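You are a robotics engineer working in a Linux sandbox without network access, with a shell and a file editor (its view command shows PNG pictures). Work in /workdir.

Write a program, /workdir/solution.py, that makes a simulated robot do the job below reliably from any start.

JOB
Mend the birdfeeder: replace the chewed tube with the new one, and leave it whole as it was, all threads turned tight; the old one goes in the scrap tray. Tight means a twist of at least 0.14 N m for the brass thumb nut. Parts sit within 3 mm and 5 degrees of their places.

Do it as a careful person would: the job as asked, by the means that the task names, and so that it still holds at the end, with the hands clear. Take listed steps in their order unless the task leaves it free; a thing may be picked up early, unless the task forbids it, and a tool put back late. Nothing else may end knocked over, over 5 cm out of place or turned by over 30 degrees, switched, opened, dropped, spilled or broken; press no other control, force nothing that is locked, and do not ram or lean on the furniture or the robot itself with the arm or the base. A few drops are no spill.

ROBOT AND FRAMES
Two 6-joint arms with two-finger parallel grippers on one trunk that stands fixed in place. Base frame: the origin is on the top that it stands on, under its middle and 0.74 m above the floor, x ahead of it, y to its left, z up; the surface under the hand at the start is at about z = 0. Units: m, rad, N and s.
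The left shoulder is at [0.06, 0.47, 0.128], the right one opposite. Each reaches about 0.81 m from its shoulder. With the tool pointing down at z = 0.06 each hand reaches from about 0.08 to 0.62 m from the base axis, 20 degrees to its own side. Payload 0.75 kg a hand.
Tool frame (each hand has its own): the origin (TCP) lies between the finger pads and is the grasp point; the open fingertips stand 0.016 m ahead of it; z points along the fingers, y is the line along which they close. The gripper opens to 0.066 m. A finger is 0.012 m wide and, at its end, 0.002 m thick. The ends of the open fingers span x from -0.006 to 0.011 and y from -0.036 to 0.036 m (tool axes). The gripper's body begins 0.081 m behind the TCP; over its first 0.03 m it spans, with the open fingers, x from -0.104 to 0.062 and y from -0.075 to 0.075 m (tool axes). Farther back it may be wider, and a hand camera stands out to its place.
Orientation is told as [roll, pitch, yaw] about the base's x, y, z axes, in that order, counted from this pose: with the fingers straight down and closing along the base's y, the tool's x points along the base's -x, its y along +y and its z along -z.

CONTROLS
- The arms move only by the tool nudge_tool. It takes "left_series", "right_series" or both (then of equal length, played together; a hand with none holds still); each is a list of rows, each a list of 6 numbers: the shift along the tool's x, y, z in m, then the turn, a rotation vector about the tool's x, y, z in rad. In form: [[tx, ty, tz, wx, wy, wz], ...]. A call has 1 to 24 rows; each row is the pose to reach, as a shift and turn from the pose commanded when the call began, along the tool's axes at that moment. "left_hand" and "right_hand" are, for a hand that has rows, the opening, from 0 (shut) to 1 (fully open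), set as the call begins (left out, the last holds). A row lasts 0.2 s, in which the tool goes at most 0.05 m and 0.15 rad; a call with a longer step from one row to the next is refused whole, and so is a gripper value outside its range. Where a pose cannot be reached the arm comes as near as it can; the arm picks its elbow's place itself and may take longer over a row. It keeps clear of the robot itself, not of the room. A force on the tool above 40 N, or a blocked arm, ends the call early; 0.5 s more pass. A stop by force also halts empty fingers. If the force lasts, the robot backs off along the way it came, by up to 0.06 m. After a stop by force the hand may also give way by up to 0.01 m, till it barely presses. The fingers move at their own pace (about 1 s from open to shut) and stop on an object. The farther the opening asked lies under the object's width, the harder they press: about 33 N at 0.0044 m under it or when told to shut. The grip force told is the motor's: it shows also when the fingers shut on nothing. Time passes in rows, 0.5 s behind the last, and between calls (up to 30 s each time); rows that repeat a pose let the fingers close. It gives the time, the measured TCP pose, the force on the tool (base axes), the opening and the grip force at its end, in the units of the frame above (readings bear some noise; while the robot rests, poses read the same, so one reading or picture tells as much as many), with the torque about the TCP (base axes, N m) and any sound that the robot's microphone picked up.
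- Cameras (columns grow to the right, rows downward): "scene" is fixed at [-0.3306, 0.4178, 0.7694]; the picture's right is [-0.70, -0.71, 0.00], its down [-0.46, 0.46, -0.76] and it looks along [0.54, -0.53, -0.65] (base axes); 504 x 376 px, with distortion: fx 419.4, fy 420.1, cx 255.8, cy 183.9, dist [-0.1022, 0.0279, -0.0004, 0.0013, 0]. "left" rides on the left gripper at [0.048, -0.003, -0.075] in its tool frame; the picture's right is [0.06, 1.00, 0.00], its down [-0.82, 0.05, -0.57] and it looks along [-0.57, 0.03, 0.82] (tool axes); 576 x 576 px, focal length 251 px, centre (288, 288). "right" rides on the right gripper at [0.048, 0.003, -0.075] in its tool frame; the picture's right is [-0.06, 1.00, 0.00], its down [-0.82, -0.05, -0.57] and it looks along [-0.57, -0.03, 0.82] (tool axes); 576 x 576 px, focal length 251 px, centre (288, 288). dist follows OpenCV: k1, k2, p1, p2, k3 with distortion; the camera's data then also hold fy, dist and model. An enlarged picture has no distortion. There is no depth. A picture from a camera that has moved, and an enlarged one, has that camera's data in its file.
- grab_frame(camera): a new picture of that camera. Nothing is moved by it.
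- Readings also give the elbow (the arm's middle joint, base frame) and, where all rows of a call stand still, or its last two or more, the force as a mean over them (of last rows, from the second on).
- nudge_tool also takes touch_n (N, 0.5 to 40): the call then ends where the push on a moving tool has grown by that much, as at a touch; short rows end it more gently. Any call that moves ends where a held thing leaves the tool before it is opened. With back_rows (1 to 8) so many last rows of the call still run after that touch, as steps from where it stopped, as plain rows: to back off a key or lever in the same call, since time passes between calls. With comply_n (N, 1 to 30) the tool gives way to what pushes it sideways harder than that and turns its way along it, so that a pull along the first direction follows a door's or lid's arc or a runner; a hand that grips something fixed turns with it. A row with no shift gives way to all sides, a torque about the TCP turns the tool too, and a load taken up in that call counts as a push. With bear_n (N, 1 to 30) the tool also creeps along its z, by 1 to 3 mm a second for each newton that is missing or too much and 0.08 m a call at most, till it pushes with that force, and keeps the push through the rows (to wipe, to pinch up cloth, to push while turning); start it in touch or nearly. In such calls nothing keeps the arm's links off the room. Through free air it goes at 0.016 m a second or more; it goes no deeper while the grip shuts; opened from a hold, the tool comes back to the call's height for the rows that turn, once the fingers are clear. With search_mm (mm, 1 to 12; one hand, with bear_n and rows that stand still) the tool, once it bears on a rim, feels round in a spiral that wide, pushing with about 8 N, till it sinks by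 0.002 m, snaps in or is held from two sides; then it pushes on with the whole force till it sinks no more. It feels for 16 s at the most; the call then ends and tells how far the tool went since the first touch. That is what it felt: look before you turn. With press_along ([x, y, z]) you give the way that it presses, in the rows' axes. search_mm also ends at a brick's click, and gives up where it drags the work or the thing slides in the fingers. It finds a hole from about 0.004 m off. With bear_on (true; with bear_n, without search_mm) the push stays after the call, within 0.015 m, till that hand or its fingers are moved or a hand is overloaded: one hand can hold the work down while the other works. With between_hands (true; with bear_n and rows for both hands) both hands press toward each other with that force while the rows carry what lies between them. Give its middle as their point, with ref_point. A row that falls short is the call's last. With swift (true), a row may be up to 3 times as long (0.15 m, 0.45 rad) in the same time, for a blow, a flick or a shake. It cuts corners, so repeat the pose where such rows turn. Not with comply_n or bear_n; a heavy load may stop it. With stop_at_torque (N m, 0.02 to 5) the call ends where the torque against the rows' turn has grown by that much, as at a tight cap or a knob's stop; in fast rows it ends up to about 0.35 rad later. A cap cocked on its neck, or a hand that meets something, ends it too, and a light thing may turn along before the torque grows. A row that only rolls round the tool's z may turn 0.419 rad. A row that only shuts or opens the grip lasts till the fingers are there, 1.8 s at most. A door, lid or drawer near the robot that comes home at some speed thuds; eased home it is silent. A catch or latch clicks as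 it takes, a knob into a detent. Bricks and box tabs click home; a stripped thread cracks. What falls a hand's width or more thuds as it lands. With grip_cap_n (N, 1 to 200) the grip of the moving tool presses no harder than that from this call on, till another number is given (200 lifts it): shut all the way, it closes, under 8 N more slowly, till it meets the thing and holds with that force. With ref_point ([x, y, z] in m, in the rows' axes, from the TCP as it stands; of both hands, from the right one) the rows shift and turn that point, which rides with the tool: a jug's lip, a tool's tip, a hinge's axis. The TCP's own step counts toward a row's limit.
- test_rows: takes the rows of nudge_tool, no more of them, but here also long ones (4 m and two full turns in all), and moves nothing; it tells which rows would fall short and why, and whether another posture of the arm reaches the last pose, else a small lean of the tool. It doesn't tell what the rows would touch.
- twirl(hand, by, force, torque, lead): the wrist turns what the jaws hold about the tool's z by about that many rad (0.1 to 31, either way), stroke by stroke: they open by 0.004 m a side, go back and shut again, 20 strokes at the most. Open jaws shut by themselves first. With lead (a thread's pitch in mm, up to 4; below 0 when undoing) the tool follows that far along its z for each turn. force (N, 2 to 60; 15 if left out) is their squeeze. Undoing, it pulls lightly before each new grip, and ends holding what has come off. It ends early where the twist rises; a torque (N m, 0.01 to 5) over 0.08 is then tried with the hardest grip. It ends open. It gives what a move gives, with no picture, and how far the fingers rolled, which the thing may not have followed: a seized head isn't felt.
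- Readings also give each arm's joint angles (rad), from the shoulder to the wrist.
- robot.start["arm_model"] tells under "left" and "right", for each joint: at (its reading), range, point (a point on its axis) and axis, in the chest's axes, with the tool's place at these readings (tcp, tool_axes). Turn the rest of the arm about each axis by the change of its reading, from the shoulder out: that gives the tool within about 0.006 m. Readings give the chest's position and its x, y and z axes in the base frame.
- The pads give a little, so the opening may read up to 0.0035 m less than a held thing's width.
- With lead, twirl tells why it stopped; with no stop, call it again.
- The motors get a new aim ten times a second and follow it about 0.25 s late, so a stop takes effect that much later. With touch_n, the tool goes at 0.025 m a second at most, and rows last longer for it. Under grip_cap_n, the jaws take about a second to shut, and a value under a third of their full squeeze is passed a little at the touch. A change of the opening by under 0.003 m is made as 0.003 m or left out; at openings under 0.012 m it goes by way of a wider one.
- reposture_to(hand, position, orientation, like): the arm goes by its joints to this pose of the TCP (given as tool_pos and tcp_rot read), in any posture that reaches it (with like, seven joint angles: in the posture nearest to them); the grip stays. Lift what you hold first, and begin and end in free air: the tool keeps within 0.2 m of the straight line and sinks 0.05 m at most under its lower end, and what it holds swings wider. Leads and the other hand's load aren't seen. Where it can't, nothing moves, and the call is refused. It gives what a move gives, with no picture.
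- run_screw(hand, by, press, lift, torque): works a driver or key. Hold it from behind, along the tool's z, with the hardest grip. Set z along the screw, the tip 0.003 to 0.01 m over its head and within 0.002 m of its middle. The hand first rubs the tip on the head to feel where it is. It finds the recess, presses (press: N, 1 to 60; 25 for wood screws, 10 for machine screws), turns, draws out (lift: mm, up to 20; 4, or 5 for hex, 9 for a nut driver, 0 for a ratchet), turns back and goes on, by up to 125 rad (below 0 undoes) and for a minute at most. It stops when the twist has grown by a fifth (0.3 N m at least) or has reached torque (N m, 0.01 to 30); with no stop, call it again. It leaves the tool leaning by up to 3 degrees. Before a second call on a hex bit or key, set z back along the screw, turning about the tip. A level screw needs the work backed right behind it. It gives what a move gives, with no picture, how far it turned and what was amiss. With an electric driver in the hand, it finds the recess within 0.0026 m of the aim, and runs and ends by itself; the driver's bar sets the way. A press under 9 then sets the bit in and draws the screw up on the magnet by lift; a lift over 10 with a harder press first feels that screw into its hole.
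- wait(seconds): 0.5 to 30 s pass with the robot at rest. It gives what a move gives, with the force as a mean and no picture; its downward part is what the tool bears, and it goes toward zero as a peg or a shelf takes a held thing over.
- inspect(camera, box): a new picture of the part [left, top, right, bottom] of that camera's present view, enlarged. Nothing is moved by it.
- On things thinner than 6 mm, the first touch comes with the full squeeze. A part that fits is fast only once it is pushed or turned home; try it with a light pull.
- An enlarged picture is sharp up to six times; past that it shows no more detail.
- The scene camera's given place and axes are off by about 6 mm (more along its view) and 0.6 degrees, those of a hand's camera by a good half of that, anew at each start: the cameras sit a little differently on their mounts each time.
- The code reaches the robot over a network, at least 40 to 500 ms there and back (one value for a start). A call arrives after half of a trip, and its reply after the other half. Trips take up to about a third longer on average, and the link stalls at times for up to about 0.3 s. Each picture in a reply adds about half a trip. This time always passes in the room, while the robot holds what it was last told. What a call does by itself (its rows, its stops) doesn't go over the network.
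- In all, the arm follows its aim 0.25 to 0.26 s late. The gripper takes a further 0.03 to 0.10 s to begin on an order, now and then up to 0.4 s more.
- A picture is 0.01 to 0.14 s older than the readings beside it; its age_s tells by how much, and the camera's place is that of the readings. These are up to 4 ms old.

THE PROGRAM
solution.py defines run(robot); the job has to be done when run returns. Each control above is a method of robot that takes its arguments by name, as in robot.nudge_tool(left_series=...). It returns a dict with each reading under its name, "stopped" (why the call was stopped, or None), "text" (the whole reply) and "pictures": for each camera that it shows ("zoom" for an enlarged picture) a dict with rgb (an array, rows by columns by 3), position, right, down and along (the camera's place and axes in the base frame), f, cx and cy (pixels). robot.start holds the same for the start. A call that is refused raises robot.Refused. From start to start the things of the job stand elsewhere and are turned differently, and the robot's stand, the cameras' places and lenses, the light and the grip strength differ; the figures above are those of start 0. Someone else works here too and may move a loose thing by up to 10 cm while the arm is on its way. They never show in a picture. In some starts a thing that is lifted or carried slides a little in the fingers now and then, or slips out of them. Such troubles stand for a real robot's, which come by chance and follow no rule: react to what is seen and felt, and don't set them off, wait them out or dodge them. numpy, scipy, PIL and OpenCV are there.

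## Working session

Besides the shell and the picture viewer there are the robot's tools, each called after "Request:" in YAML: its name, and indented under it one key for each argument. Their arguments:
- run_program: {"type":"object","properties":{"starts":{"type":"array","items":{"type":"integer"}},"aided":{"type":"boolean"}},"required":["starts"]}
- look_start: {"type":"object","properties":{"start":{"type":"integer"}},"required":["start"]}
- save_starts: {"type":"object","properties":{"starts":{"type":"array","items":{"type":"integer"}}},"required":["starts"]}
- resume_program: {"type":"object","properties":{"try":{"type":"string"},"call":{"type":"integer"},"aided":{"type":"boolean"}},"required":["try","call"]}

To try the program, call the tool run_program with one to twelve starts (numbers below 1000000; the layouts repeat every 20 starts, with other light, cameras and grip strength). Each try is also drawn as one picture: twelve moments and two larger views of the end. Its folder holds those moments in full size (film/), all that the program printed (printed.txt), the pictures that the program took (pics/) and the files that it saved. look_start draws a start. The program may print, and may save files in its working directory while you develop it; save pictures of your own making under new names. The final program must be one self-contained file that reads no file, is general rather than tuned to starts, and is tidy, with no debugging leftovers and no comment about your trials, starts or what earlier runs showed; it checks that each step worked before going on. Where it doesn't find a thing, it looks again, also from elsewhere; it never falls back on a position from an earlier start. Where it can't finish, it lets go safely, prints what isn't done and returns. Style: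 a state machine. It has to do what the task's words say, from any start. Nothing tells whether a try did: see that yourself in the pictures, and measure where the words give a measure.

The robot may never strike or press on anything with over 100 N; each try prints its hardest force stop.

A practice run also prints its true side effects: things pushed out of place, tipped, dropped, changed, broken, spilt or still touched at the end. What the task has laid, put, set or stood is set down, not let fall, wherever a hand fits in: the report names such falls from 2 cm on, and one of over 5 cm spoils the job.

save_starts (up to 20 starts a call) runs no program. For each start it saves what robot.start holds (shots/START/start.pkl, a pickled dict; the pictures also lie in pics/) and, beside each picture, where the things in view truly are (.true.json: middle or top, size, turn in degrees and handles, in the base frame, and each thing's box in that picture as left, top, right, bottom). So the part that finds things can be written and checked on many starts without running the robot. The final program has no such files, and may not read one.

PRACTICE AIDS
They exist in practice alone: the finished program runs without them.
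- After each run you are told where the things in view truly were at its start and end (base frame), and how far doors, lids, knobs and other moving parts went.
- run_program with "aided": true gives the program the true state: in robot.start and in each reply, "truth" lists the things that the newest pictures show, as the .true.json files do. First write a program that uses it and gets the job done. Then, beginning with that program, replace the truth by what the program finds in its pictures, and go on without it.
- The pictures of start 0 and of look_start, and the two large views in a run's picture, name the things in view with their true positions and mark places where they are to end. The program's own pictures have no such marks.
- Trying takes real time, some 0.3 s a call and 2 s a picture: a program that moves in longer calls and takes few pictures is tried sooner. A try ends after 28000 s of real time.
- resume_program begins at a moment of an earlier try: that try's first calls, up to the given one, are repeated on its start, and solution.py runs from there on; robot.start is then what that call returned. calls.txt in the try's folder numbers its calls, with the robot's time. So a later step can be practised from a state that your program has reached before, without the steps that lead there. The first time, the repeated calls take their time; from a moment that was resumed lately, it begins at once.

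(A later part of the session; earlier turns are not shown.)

Request:
run_program:
  starts: [6000,6101,6202,6303,6404,6505,6606,6707,6808,6909]

```text
start 6000: the program ran to its end; ended at 705 s after 392 calls; force stops 0; side effects: none; picture: runs/036_start6000/film.png
truly, at the start (base frame, m): new tube middle [0.173, 0.26, 0.06], turned -116.0 degrees; feeder roof middle [0.15, 0.03, 0.142], turned -90.0 degrees; brass thumb nut middle [0.15, 0.03, 0.184], turned -90.0 degrees; chewed tube middle [0.15, 0.03, 0.066], turned -90.0 degrees; scrap top [0.15, -0.24, 0.004], turned -90.0 degrees; feeder leaflet middle [0.462, -0.042, 0.133], turned -73.0 degrees; feeder dish middle [0.15, 0.03, 0.086], turned -90.0 degrees; scrap tray middle [0.15, -0.24, 0.02], turned -90.0 degrees; bird seed carton middle [0.53, 0.4, 0.095], turned -78.0 degrees
truly, at the end (base frame, m): new tube middle [0.152, 0.026, 0.066], turned -93.0 degrees; feeder roof middle [0.153, 0.027, 0.142], turned -100.0 degrees; brass thumb nut middle [0.153, 0.027, 0.184], turned 149.0 degrees; chewed tube middle [0.152, -0.235, 0.064], turned -120.0 degrees; scrap top [0.15, -0.24, 0.004], turned -90.0 degrees; bird seed carton middle [0.53, 0.4, 0.095], turned -78.0 degrees; scrap tray middle [0.15, -0.24, 0.02], turned -90.0 degrees
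The thumb nut took a twist of 0.25 N m.
The feeder is mended.

start 6101: the program ran to its end; ended at 764 s after 393 calls; force stops 0; side effects: none; picture: runs/036_start6101/film.png
truly, at the start (base frame, m): new tube middle [0.239, 0.269, 0.06], turned 43.0 degrees; feeder roof middle [0.15, 0.08, 0.142], turned -90.0 degrees; brass thumb nut middle [0.15, 0.08, 0.184], turned -90.0 degrees; chewed tube middle [0.15, 0.08, 0.066], turned -90.0 degrees; scrap top [0.15, -0.19, 0.004], turned -90.0 degrees; bird seed carton middle [0.53, 0.45, 0.095], turned -78.0 degrees; feeder leaflet middle [0.441, 0.068, 0.133], turned -94.0 degrees; feeder dish middle [0.15, 0.08, 0.086], turned -90.0 degrees; scrap tray middle [0.15, -0.19, 0.02], turned -90.0 degrees
truly, at the end (base frame, m): new tube middle [0.154, 0.077, 0.066], turned 89.0 degrees; feeder roof middle [0.153, 0.077, 0.142], turned -100.0 degrees; brass thumb nut middle [0.153, 0.078, 0.184], turned 137.0 degrees; chewed tube middle [0.151, -0.185, 0.064], turned -119.0 degrees; scrap top [0.15, -0.19, 0.004], turned -90.0 degrees; bird seed carton middle [0.53, 0.45, 0.095], turned -78.0 degrees; scrap tray middle [0.15, -0.19, 0.02], turned -90.0 degrees
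The thumb nut took a twist of 0.31 N m.
The feeder is mended.

start 6202: the program ran to its end; ended at 799 s after 401 calls; force stops 0; side effects: none; picture: runs/036_start6202/film.png
truly, at the start (base frame, m): new tube middle [0.132, 0.183, 0.06], turned -172.0 degrees; feeder roof middle [0.15, 0.03, 0.142], turned -90.0 degrees; brass thumb nut middle [0.15, 0.03, 0.184], turned -90.0 degrees; chewed tube middle [0.15, 0.03, 0.066], turned -90.0 degrees; scrap top [0.15, -0.24, 0.004], turned -90.0 degrees; feeder leaflet middle [0.469, 0.068, 0.133], turned -81.0 degrees; feeder dish middle [0.15, 0.03, 0.086], turned -90.0 degrees; scrap tray middle [0.15, -0.24, 0.02], turned -90.0 degrees; bird seed carton middle [0.53, 0.4, 0.095], turned -78.0 degrees
truly, at the end (base frame, m): new tube middle [0.153, 0.016, 0.066], turned -96.0 degrees; feeder roof middle [0.152, 0.016, 0.142], turned -107.0 degrees; brass thumb nut middle [0.152, 0.017, 0.184], turned 145.0 degrees; chewed tube middle [0.151, -0.237, 0.064], turned -135.0 degrees; scrap top [0.15, -0.24, 0.004], turned -90.0 degrees; bird seed carton middle [0.53, 0.4, 0.095], turned -78.0 degrees; scrap tray middle [0.15, -0.24, 0.02], turned -90.0 degrees
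The thumb nut took a twist of 0.25 N m.
The feeder is mended.

start 6303: the program ran to its end; ended at 796 s after 439 calls; force stops 0; side effects: none; picture: runs/036_start6303/film.png
truly, at the start (base frame, m): new tube middle [0.252, 0.225, 0.06], turned 147.0 degrees; feeder roof middle [0.15, 0.03, 0.142], turned -90.0 degrees; brass thumb nut middle [0.15, 0.03, 0.184], turned -90.0 degrees; chewed tube middle [0.15, 0.03, 0.066], turned -90.0 degrees; scrap top [0.15, -0.24, 0.004], turned -90.0 degrees; feeder leaflet middle [0.454, -0.069, 0.133], turned -87.0 degrees; feeder dish middle [0.15, 0.03, 0.086], turned -90.0 degrees; scrap tray middle [0.15, -0.24, 0.02], turned -90.0 degrees; bird seed carton middle [0.53, 0.4, 0.095], turned -78.0 degrees
truly, at the end (base frame, m): new tube middle [0.151, 0.029, 0.066], turned 89.0 degrees; feeder roof middle [0.15, 0.029, 0.142], turned -99.0 degrees; brass thumb nut middle [0.15, 0.029, 0.184], turned 137.0 degrees; chewed tube middle [0.152, -0.237, 0.064], turned -138.0 degrees; scrap top [0.15, -0.24, 0.004], turned -90.0 degrees; bird seed carton middle [0.53, 0.4, 0.095], turned -78.0 degrees; scrap tray middle [0.15, -0.24, 0.02], turned -90.0 degrees
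LIFT: the right hand was stopped: stopped in row 8 (right hand): the held thing left the tool; the commanded pose is now the measured one
LIFT: the right hand was stopped: stopped in row 11 (right hand): the held thing left the tool; the commanded pose is now the measured one
The thumb nut took a twist of 0.25 N m.
The feeder is mended.

start 6404: the program ran to its end; ended at 674 s after 389 calls; force stops 0; side effects: none; picture: runs/036_start6404/film.png
truly, at the start (base frame, m): new tube middle [0.107, -0.271, 0.06], turned 69.0 degrees; feeder roof middle [0.15, -0.03, 0.142], turned 90.0 degrees; brass thumb nut middle [0.15, -0.03, 0.184], turned 90.0 degrees; chewed tube middle [0.15, -0.03, 0.066], turned 90.0 degrees; scrap top [0.15, 0.24, 0.004], turned 90.0 degrees; feeder dish middle [0.15, -0.03, 0.086], turned 90.0 degrees; scrap tray middle [0.15, 0.24, 0.02], turned 90.0 degrees
truly, at the end (base frame, m): new tube middle [0.155, -0.025, 0.066], turned 90.0 degrees; feeder roof middle [0.154, -0.025, 0.142], turned 93.0 degrees; brass thumb nut middle [0.155, -0.025, 0.184], turned 125.0 degrees; chewed tube middle [0.153, 0.237, 0.064], turned 120.0 degrees; scrap top [0.15, 0.24, 0.004], turned 90.0 degrees; scrap tray middle [0.15, 0.24, 0.02], turned 90.0 degrees
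The thumb nut took a twist of 0.29 N m.
The feeder is mended.

start 6505: the program ran to its end; ended at 742 s after 403 calls; force stops 0; side effects: none; picture: runs/036_start6505/film.png
truly, at the start (base frame, m): new tube middle [0.212, 0.237, 0.06], turned 24.0 degrees; feeder roof middle [0.15, 0.03, 0.142], turned -90.0 degrees; brass thumb nut middle [0.15, 0.03, 0.184], turned -90.0 degrees; chewed tube middle [0.15, 0.03, 0.066], turned -90.0 degrees; scrap top [0.15, -0.24, 0.004], turned -90.0 degrees; feeder leaflet middle [0.464, -0.065, 0.133], turned -78.0 degrees; feeder dish middle [0.15, 0.03, 0.086], turned -90.0 degrees; scrap tray middle [0.15, -0.24, 0.02], turned -90.0 degrees; bird seed carton middle [0.53, 0.4, 0.095], turned -78.0 degrees
truly, at the end (base frame, m): new tube middle [0.152, 0.029, 0.066], turned 87.0 degrees; feeder roof middle [0.151, 0.029, 0.142], turned -100.0 degrees; brass thumb nut middle [0.151, 0.028, 0.184], turned 149.0 degrees; chewed tube middle [0.152, -0.239, 0.064], turned -45.0 degrees; scrap top [0.15, -0.24, 0.004], turned -90.0 degrees; bird seed carton middle [0.53, 0.4, 0.095], turned -78.0 degrees; scrap tray middle [0.15, -0.24, 0.02], turned -90.0 degrees
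The thumb nut took a twist of 0.27 N m.
The feeder is mended.

start 6606: the program ran to its end; ended at 709 s after 396 calls; force stops 0; side effects: none; picture: runs/036_start6606/film.png
truly, at the start (base frame, m): new tube middle [0.209, 0.198, 0.06], turned -42.0 degrees; feeder roof middle [0.15, 0.03, 0.142], turned -90.0 degrees; brass thumb nut middle [0.15, 0.03, 0.184], turned -90.0 degrees; chewed tube middle [0.15, 0.03, 0.066], turned -90.0 degrees; scrap top [0.15, -0.24, 0.004], turned -90.0 degrees; feeder leaflet middle [0.45, -0.056, 0.133], turned -74.0 degrees; feeder dish middle [0.15, 0.03, 0.086], turned -90.0 degrees; scrap tray middle [0.15, -0.24, 0.02], turned -90.0 degrees; bird seed carton middle [0.53, 0.4, 0.095], turned -78.0 degrees
truly, at the end (base frame, m): new tube middle [0.15, 0.029, 0.066], turned -90.0 degrees; feeder roof middle [0.15, 0.029, 0.142], turned -91.0 degrees; brass thumb nut middle [0.151, 0.029, 0.184], turned 152.0 degrees; chewed tube middle [0.149, -0.235, 0.064], turned -135.0 degrees; scrap top [0.15, -0.24, 0.004], turned -90.0 degrees; bird seed carton middle [0.53, 0.4, 0.095], turned -78.0 degrees; scrap tray middle [0.15, -0.24, 0.02], turned -90.0 degrees
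The thumb nut took a twist of 0.26 N m.
The feeder is mended.

start 6707: the program ran to its end; ended at 781 s after 435 calls; force stops 0; side effects: none; picture: runs/036_start6707/film.png
truly, at the start (base frame, m): new tube middle [0.217, 0.278, 0.06], turned 87.0 degrees; feeder roof middle [0.15, 0.03, 0.142], turned -90.0 degrees; brass thumb nut middle [0.15, 0.03, 0.184], turned -90.0 degrees; chewed tube middle [0.15, 0.03, 0.066], turned -90.0 degrees; scrap top [0.15, -0.24, 0.004], turned -90.0 degrees; feeder leaflet middle [0.425, 0.033, 0.133], turned -107.0 degrees; feeder dish middle [0.15, 0.03, 0.086], turned -90.0 degrees; scrap tray middle [0.15, -0.24, 0.02], turned -90.0 degrees; bird seed carton middle [0.53, 0.4, 0.095], turned -78.0 degrees
truly, at the end (base frame, m): new tube middle [0.151, 0.031, 0.066], turned 90.0 degrees; feeder roof middle [0.152, 0.03, 0.142], turned -99.0 degrees; brass thumb nut middle [0.152, 0.031, 0.184], turned 136.0 degrees; chewed tube middle [0.15, -0.235, 0.064], turned -119.0 degrees; scrap top [0.15, -0.24, 0.004], turned -90.0 degrees; bird seed carton middle [0.53, 0.4, 0.095], turned -78.0 degrees; scrap tray middle [0.15, -0.24, 0.02], turned -90.0 degrees
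LIFT: the left hand was stopped: stopped in row 9 (left hand): the held thing left the tool; the commanded pose is now the measured one
The thumb nut took a twist of 0.25 N m.
The feeder is mended.

start 6808: the program ran to its end; ended at 711 s after 404 calls; force stops 0; side effects: none; picture: runs/036_start6808/film.png
truly, at the start (base frame, m): new tube middle [0.071, 0.273, 0.06], turned -56.0 degrees; feeder roof middle [0.15, 0.08, 0.142], turned -90.0 degrees; brass thumb nut middle [0.15, 0.08, 0.184], turned -90.0 degrees; chewed tube middle [0.15, 0.08, 0.066], turned -90.0 degrees; scrap top [0.15, -0.19, 0.004], turned -90.0 degrees; bird seed carton middle [0.53, 0.45, 0.095], turned -78.0 degrees; feeder leaflet middle [0.461, 0.1, 0.133], turned -104.0 degrees; scrap tray middle [0.15, -0.19, 0.02], turned -90.0 degrees
truly, at the end (base frame, m): new tube middle [0.153, 0.074, 0.066], turned 89.0 degrees; feeder roof middle [0.153, 0.074, 0.142], turned -98.0 degrees; brass thumb nut middle [0.153, 0.074, 0.184], turned 150.0 degrees; chewed tube middle [0.151, -0.186, 0.064], turned -119.0 degrees; scrap top [0.15, -0.19, 0.004], turned -90.0 degrees; bird seed carton middle [0.53, 0.45, 0.095], turned -78.0 degrees; scrap tray middle [0.15, -0.19, 0.02], turned -90.0 degrees; feeder leaflet middle [0.461, 0.1, 0.133], turned -104.0 degrees
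The thumb nut took a twist of 0.28 N m.
The feeder is mended.

start 6909: the program ran to its end; ended at 696 s after 398 calls; force stops 0; side effects: none; picture: runs/036_start6909/film.png
truly, at the start (base frame, m): new tube middle [0.08, 0.189, 0.06], turned 158.0 degrees; feeder roof middle [0.15, 0.03, 0.142], turned -90.0 degrees; brass thumb nut middle [0.15, 0.03, 0.184], turned -90.0 degrees; chewed tube middle [0.15, 0.03, 0.066], turned -90.0 degrees; scrap top [0.15, -0.24, 0.004], turned -90.0 degrees; feeder leaflet middle [0.429, 0.028, 0.133], turned -94.0 degrees; feeder dish middle [0.15, 0.03, 0.086], turned -90.0 degrees; scrap tray middle [0.15, -0.24, 0.02], turned -90.0 degrees; bird seed carton middle [0.53, 0.4, 0.095], turned -78.0 degrees
truly, at the end (base frame, m): new tube middle [0.155, 0.022, 0.066], turned -93.0 degrees; feeder roof middle [0.155, 0.022, 0.142], turned -101.0 degrees; brass thumb nut middle [0.155, 0.022, 0.184], turned -34.0 degrees; chewed tube middle [0.151, -0.237, 0.064], turned -135.0 degrees; scrap top [0.15, -0.24, 0.004], turned -90.0 degrees; bird seed carton middle [0.53, 0.4, 0.095], turned -78.0 degrees; scrap tray middle [0.15, -0.24, 0.02], turned -90.0 degrees
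The thumb nut took a twist of 0.26 N m.
The feeder is mended.
```

Request:
run_program:
  starts: [7010,7111,7212,7313,7414,7515,7616,7717,7818,7919]

```text
start 7010: the program ran to its end; ended at 819 s after 454 calls; force stops 0; side effects: none; picture: runs/037_start7010/film.png
truly, at the start (base frame, m): new tube middle [0.11, 0.312, 0.06], turned 175.0 degrees; feeder roof middle [0.15, 0.03, 0.142], turned -90.0 degrees; brass thumb nut middle [0.15, 0.03, 0.184], turned -90.0 degrees; chewed tube middle [0.15, 0.03, 0.066], turned -90.0 degrees; scrap top [0.15, -0.24, 0.004], turned -90.0 degrees; feeder leaflet middle [0.429, 0.024, 0.133], turned -80.0 degrees; feeder dish middle [0.15, 0.03, 0.086], turned -90.0 degrees; scrap tray middle [0.15, -0.24, 0.02], turned -90.0 degrees; bird seed carton middle [0.53, 0.4, 0.095], turned -78.0 degrees
truly, at the end (base frame, m): new tube middle [0.15, 0.027, 0.066], turned 93.0 degrees; feeder roof middle [0.15, 0.027, 0.142], turned -98.0 degrees; brass thumb nut middle [0.15, 0.027, 0.184], turned 150.0 degrees; chewed tube middle [0.149, -0.238, 0.064], turned -43.0 degrees; scrap top [0.15, -0.24, 0.004], turned -90.0 degrees; bird seed carton middle [0.53, 0.4, 0.095], turned -78.0 degrees; scrap tray middle [0.15, -0.24, 0.02], turned -90.0 degrees
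LIFT: the left hand was stopped: stopped in row 9 (left hand): the held thing left the tool; the commanded pose is now the measured one
The thumb nut took a twist of 0.26 N m.
The feeder is mended.

start 7111: the program ran to its end; ended at 713 s after 405 calls; force stops 0; side effects: none; picture: runs/037_start7111/film.png
truly, at the start (base frame, m): new tube middle [0.072, 0.181, 0.06], turned -18.0 degrees; feeder roof middle [0.15, 0.03, 0.142], turned -90.0 degrees; brass thumb nut middle [0.15, 0.03, 0.184], turned -90.0 degrees; chewed tube middle [0.15, 0.03, 0.066], turned -90.0 degrees; scrap top [0.15, -0.24, 0.004], turned -90.0 degrees; feeder leaflet middle [0.395, -0.1, 0.133], turned -92.0 degrees; scrap tray middle [0.15, -0.24, 0.02], turned -90.0 degrees; feeder dish middle [0.15, 0.03, 0.086], turned -90.0 degrees; bird seed carton middle [0.53, 0.4, 0.095], turned -78.0 degrees
truly, at the end (base frame, m): new tube middle [0.152, 0.026, 0.066], turned 90.0 degrees; feeder roof middle [0.151, 0.026, 0.142], turned -99.0 degrees; brass thumb nut middle [0.151, 0.026, 0.184], turned 149.0 degrees; chewed tube middle [0.151, -0.238, 0.064], turned -105.0 degrees; scrap top [0.15, -0.24, 0.004], turned -90.0 degrees; bird seed carton middle [0.53, 0.4, 0.095], turned -78.0 degrees; scrap tray middle [0.15, -0.24, 0.02], turned -90.0 degrees; feeder leaflet middle [0.395, -0.1, 0.133], turned -92.0 degrees
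The thumb nut took a twist of 0.29 N m.
The feeder is mended.

start 7212: the program ran to its end; ended at 812 s after 436 calls; force stops 0; side effects: none; picture: runs/037_start7212/film.png
truly, at the start (base frame, m): new tube middle [0.153, 0.238, 0.06], turned -163.0 degrees; feeder roof middle [0.15, 0.03, 0.142], turned -90.0 degrees; brass thumb nut middle [0.15, 0.03, 0.184], turned -90.0 degrees; chewed tube middle [0.15, 0.03, 0.066], turned -90.0 degrees; scrap top [0.15, -0.24, 0.004], turned -90.0 degrees; feeder leaflet middle [0.409, -0.088, 0.133], turned -79.0 degrees; feeder dish middle [0.15, 0.03, 0.086], turned -90.0 degrees; scrap tray middle [0.15, -0.24, 0.02], turned -90.0 degrees; bird seed carton middle [0.53, 0.4, 0.095], turned -78.0 degrees
truly, at the end (base frame, m): new tube middle [0.152, 0.028, 0.066], turned -117.0 degrees; feeder roof middle [0.153, 0.029, 0.142], turned -120.0 degrees; brass thumb nut middle [0.153, 0.029, 0.184], turned 117.0 degrees; chewed tube middle [0.15, -0.236, 0.064], turned -120.0 degrees; scrap top [0.15, -0.24, 0.004], turned -90.0 degrees; bird seed carton middle [0.53, 0.4, 0.095], turned -78.0 degrees; scrap tray middle [0.15, -0.24, 0.02], turned -90.0 degrees; feeder leaflet middle [0.409, -0.088, 0.133], turned -79.0 degrees
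REACH: the thumb nut is not where it was
The thumb nut took a twist of 0.26 N m.
The feeder is mended.

start 7313: the program ran to its end; ended at 764 s after 414 calls; force stops 0; side effects: none; picture: runs/037_start7313/film.png
truly, at the start (base frame, m): new tube middle [0.16, 0.242, 0.06], turned -53.0 degrees; feeder roof middle [0.15, 0.03, 0.142], turned -90.0 degrees; brass thumb nut middle [0.15, 0.03, 0.184], turned -90.0 degrees; chewed tube middle [0.15, 0.03, 0.066], turned -90.0 degrees; scrap top [0.15, -0.24, 0.004], turned -90.0 degrees; feeder leaflet middle [0.423, -0.095, 0.133], turned -102.0 degrees; feeder dish middle [0.15, 0.03, 0.086], turned -90.0 degrees; scrap tray middle [0.15, -0.24, 0.02], turned -90.0 degrees; bird seed carton middle [0.53, 0.4, 0.095], turned -78.0 degrees
truly, at the end (base frame, m): new tube middle [0.152, 0.026, 0.066], turned -96.0 degrees; feeder roof middle [0.151, 0.026, 0.142], turned -104.0 degrees; brass thumb nut middle [0.151, 0.026, 0.184], turned -34.0 degrees; chewed tube middle [0.15, -0.237, 0.064], turned -120.0 degrees; scrap top [0.15, -0.24, 0.004], turned -90.0 degrees; bird seed carton middle [0.53, 0.4, 0.095], turned -78.0 degrees; scrap tray middle [0.15, -0.24, 0.02], turned -90.0 degrees; feeder leaflet middle [0.423, -0.095, 0.133], turned -102.0 degrees
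The thumb nut took a twist of 0.31 N m.
The feeder is mended.

start 7414: the program ran to its end; ended at 722 s after 403 calls; force stops 0; side effects: none; picture: runs/037_start7414/film.png
truly, at the start (base frame, m): new tube middle [0.11, 0.213, 0.06], turned 55.0 degrees; feeder roof middle [0.15, 0.03, 0.142], turned -90.0 degrees; brass thumb nut middle [0.15, 0.03, 0.184], turned -90.0 degrees; chewed tube middle [0.15, 0.03, 0.066], turned -90.0 degrees; scrap top [0.15, -0.24, 0.004], turned -90.0 degrees; feeder leaflet middle [0.385, -0.09, 0.133], turned -85.0 degrees; scrap tray middle [0.15, -0.24, 0.02], turned -90.0 degrees; feeder dish middle [0.15, 0.03, 0.086], turned -90.0 degrees; bird seed carton middle [0.53, 0.4, 0.095], turned -78.0 degrees
truly, at the end (base frame, m): new tube middle [0.151, 0.026, 0.066], turned 89.0 degrees; feeder roof middle [0.151, 0.025, 0.142], turned -100.0 degrees; brass thumb nut middle [0.151, 0.026, 0.184], turned 132.0 degrees; chewed tube middle [0.15, -0.236, 0.064], turned -120.0 degrees; scrap top [0.15, -0.24, 0.004], turned -90.0 degrees; bird seed carton middle [0.53, 0.4, 0.095], turned -78.0 degrees; scrap tray middle [0.15, -0.24, 0.02], turned -90.0 degrees; feeder leaflet middle [0.385, -0.09, 0.133], turned -85.0 degrees
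The thumb nut took a twist of 0.28 N m.
The feeder is mended.

start 7515: the program ran to its end; ended at 770 s after 400 calls; force stops 0; side effects: none; picture: runs/037_start7515/film.png
truly, at the start (base frame, m): new tube middle [0.073, 0.232, 0.06], turned 100.0 degrees; feeder roof middle [0.15, 0.03, 0.142], turned -90.0 degrees; brass thumb nut middle [0.15, 0.03, 0.184], turned -90.0 degrees; chewed tube middle [0.15, 0.03, 0.066], turned -90.0 degrees; scrap top [0.15, -0.24, 0.004], turned -90.0 degrees; feeder leaflet middle [0.446, 0.086, 0.133], turned -86.0 degrees; feeder dish middle [0.15, 0.03, 0.086], turned -90.0 degrees; scrap tray middle [0.15, -0.24, 0.02], turned -90.0 degrees; bird seed carton middle [0.53, 0.4, 0.095], turned -78.0 degrees
truly, at the end (base frame, m): new tube middle [0.154, 0.028, 0.066], turned 87.0 degrees; feeder roof middle [0.154, 0.027, 0.142], turned -102.0 degrees; brass thumb nut middle [0.154, 0.027, 0.184], turned 147.0 degrees; chewed tube middle [0.151, -0.237, 0.064], turned -135.0 degrees; scrap top [0.15, -0.24, 0.004], turned -90.0 degrees; bird seed carton middle [0.53, 0.4, 0.095], turned -78.0 degrees; scrap tray middle [0.15, -0.24, 0.02], turned -90.0 degrees; feeder leaflet middle [0.446, 0.086, 0.133], turned -86.0 degrees
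The thumb nut took a twist of 0.25 N m.
The feeder is mended.

start 7616: the program ran to its end; ended at 701 s after 388 calls; force stops 0; side effects: none; picture: runs/037_start7616/film.png
truly, at the start (base frame, m): new tube middle [0.176, 0.176, 0.06], turned 156.0 degrees; feeder roof middle [0.15, 0.03, 0.142], turned -90.0 degrees; brass thumb nut middle [0.15, 0.03, 0.184], turned -90.0 degrees; chewed tube middle [0.15, 0.03, 0.066], turned -90.0 degrees; scrap top [0.15, -0.24, 0.004], turned -90.0 degrees; feeder leaflet middle [0.445, -0.071, 0.133], turned -95.0 degrees; feeder dish middle [0.15, 0.03, 0.086], turned -90.0 degrees; scrap tray middle [0.15, -0.24, 0.02], turned -90.0 degrees; bird seed carton middle [0.53, 0.4, 0.095], turned -78.0 degrees
truly, at the end (base frame, m): new tube middle [0.154, 0.023, 0.066], turned -91.0 degrees; feeder roof middle [0.153, 0.023, 0.142], turned -99.0 degrees; brass thumb nut middle [0.153, 0.023, 0.184], turned 149.0 degrees; chewed tube middle [0.15, -0.236, 0.064], turned -134.0 degrees; scrap top [0.15, -0.24, 0.004], turned -90.0 degrees; bird seed carton middle [0.53, 0.4, 0.095], turned -78.0 degrees; scrap tray middle [0.15, -0.24, 0.02], turned -90.0 degrees; feeder leaflet middle [0.445, -0.071, 0.133], turned -95.0 degrees
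The thumb nut took a twist of 0.28 N m.
The feeder is mended.

start 7717: the program ran to its end; ended at 679 s after 387 calls; force stops 0; side effects: none; picture: runs/037_start7717/film.png
truly, at the start (base frame, m): new tube middle [0.087, 0.207, 0.06], turned 41.0 degrees; feeder roof middle [0.15, 0.03, 0.142], turned -90.0 degrees; brass thumb nut middle [0.15, 0.03, 0.184], turned -90.0 degrees; chewed tube middle [0.15, 0.03, 0.066], turned -90.0 degrees; scrap top [0.15, -0.24, 0.004], turned -90.0 degrees; feeder leaflet middle [0.429, 0.047, 0.133], turned -82.0 degrees; feeder dish middle [0.15, 0.03, 0.086], turned -90.0 degrees; scrap tray middle [0.15, -0.24, 0.02], turned -90.0 degrees; bird seed carton middle [0.53, 0.4, 0.095], turned -78.0 degrees
truly, at the end (base frame, m): new tube middle [0.154, 0.023, 0.066], turned 87.0 degrees; feeder roof middle [0.153, 0.022, 0.142], turned -102.0 degrees; brass thumb nut middle [0.153, 0.023, 0.184], turned 147.0 degrees; chewed tube middle [0.151, -0.236, 0.064], turned -61.0 degrees; scrap top [0.15, -0.24, 0.004], turned -90.0 degrees; bird seed carton middle [0.53, 0.4, 0.095], turned -78.0 degrees; scrap tray middle [0.15, -0.24, 0.02], turned -90.0 degrees
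The thumb nut took a twist of 0.25 N m.
The feeder is mended.

start 7818: the program ran to its end; ended at 747 s after 419 calls; force stops 0; side effects: none; picture: runs/037_start7818/film.png
truly, at the start (base frame, m): new tube middle [0.064, 0.228, 0.06], turned 61.0 degrees; feeder roof middle [0.15, 0.03, 0.142], turned -90.0 degrees; brass thumb nut middle [0.15, 0.03, 0.184], turned -90.0 degrees; chewed tube middle [0.15, 0.03, 0.066], turned -90.0 degrees; scrap top [0.15, -0.24, 0.004], turned -90.0 degrees; feeder leaflet middle [0.388, -0.02, 0.133], turned -99.0 degrees; feeder dish middle [0.15, 0.03, 0.086], turned -90.0 degrees; bird seed carton middle [0.53, 0.4, 0.095], turned -78.0 degrees; scrap tray middle [0.15, -0.24, 0.02], turned -90.0 degrees
truly, at the end (base frame, m): new tube middle [0.153, 0.028, 0.066], turned -91.0 degrees; feeder roof middle [0.153, 0.028, 0.142], turned -22.0 degrees; brass thumb nut middle [0.153, 0.028, 0.184], turned 147.0 degrees; chewed tube middle [0.153, -0.237, 0.064], turned -120.0 degrees; scrap top [0.15, -0.24, 0.004], turned -90.0 degrees; bird seed carton middle [0.53, 0.4, 0.095], turned -78.0 degrees; scrap tray middle [0.15, -0.24, 0.02], turned -90.0 degrees
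REACH: the roof is not where it was
The thumb nut took a twist of 0.27 N m.
The feeder is mended.

start 7919: the program ran to its end; ended at 799 s after 385 calls; force stops 0; side effects: none; picture: runs/037_start7919/film.png
truly, at the start (base frame, m): new tube middle [0.274, -0.235, 0.06], turned 134.0 degrees; feeder roof middle [0.15, -0.03, 0.142], turned 90.0 degrees; brass thumb nut middle [0.15, -0.03, 0.184], turned 90.0 degrees; chewed tube middle [0.15, -0.03, 0.066], turned 90.0 degrees; scrap top [0.15, 0.24, 0.004], turned 90.0 degrees; feeder dish middle [0.15, -0.03, 0.086], turned 90.0 degrees; scrap tray middle [0.15, 0.24, 0.02], turned 90.0 degrees
truly, at the end (base frame, m): new tube middle [0.154, -0.027, 0.066], turned 93.0 degrees; feeder roof middle [0.153, -0.026, 0.142], turned 96.0 degrees; brass thumb nut middle [0.153, -0.027, 0.184], turned 130.0 degrees; chewed tube middle [0.15, 0.237, 0.064], turned 135.0 degrees; scrap top [0.15, 0.24, 0.004], turned 90.0 degrees; scrap tray middle [0.15, 0.24, 0.02], turned 90.0 degrees
The thumb nut took a twist of 0.26 N m.
The feeder is mended.
```

```bash
cd /workdir; ls; ls runs 2>/dev/null | tail -25; cmp solution.py dev/final_v4.py && echo same; ls dev/src; wc -l dev/src/*
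```

```text
dev
pics
runs
shots
solution.py
start0
034_start619
035_start628
035_start631
035_start636
035_start644
036_start6000
036_start6101
036_start6202
036_start6303
036_start6404
036_start6505
036_start6606
036_start6707
036_start6808
036_start6909
037_start7010
037_start7111
037_start7212
037_start7313
037_start7414
037_start7515
037_start7616
037_start7717
037_start7818
037_start7919
same
00_head.py
10_geometry.py
20_shapes.py
30_picture.py
40_world.py
45_table.py
50_robot.py
55_scout.py
57_plan.py
59_job.py
    9 dev/src/00_head.py
  122 dev/src/10_geometry.py
  211 dev/src/20_shapes.py
   78 dev/src/30_picture.py
  319 dev/src/40_world.py
   31 dev/src/45_table.py
  270 dev/src/50_robot.py
  149 dev/src/55_scout.py
  137 dev/src/57_plan.py
  582 dev/src/59_job.py
 1908 total
```

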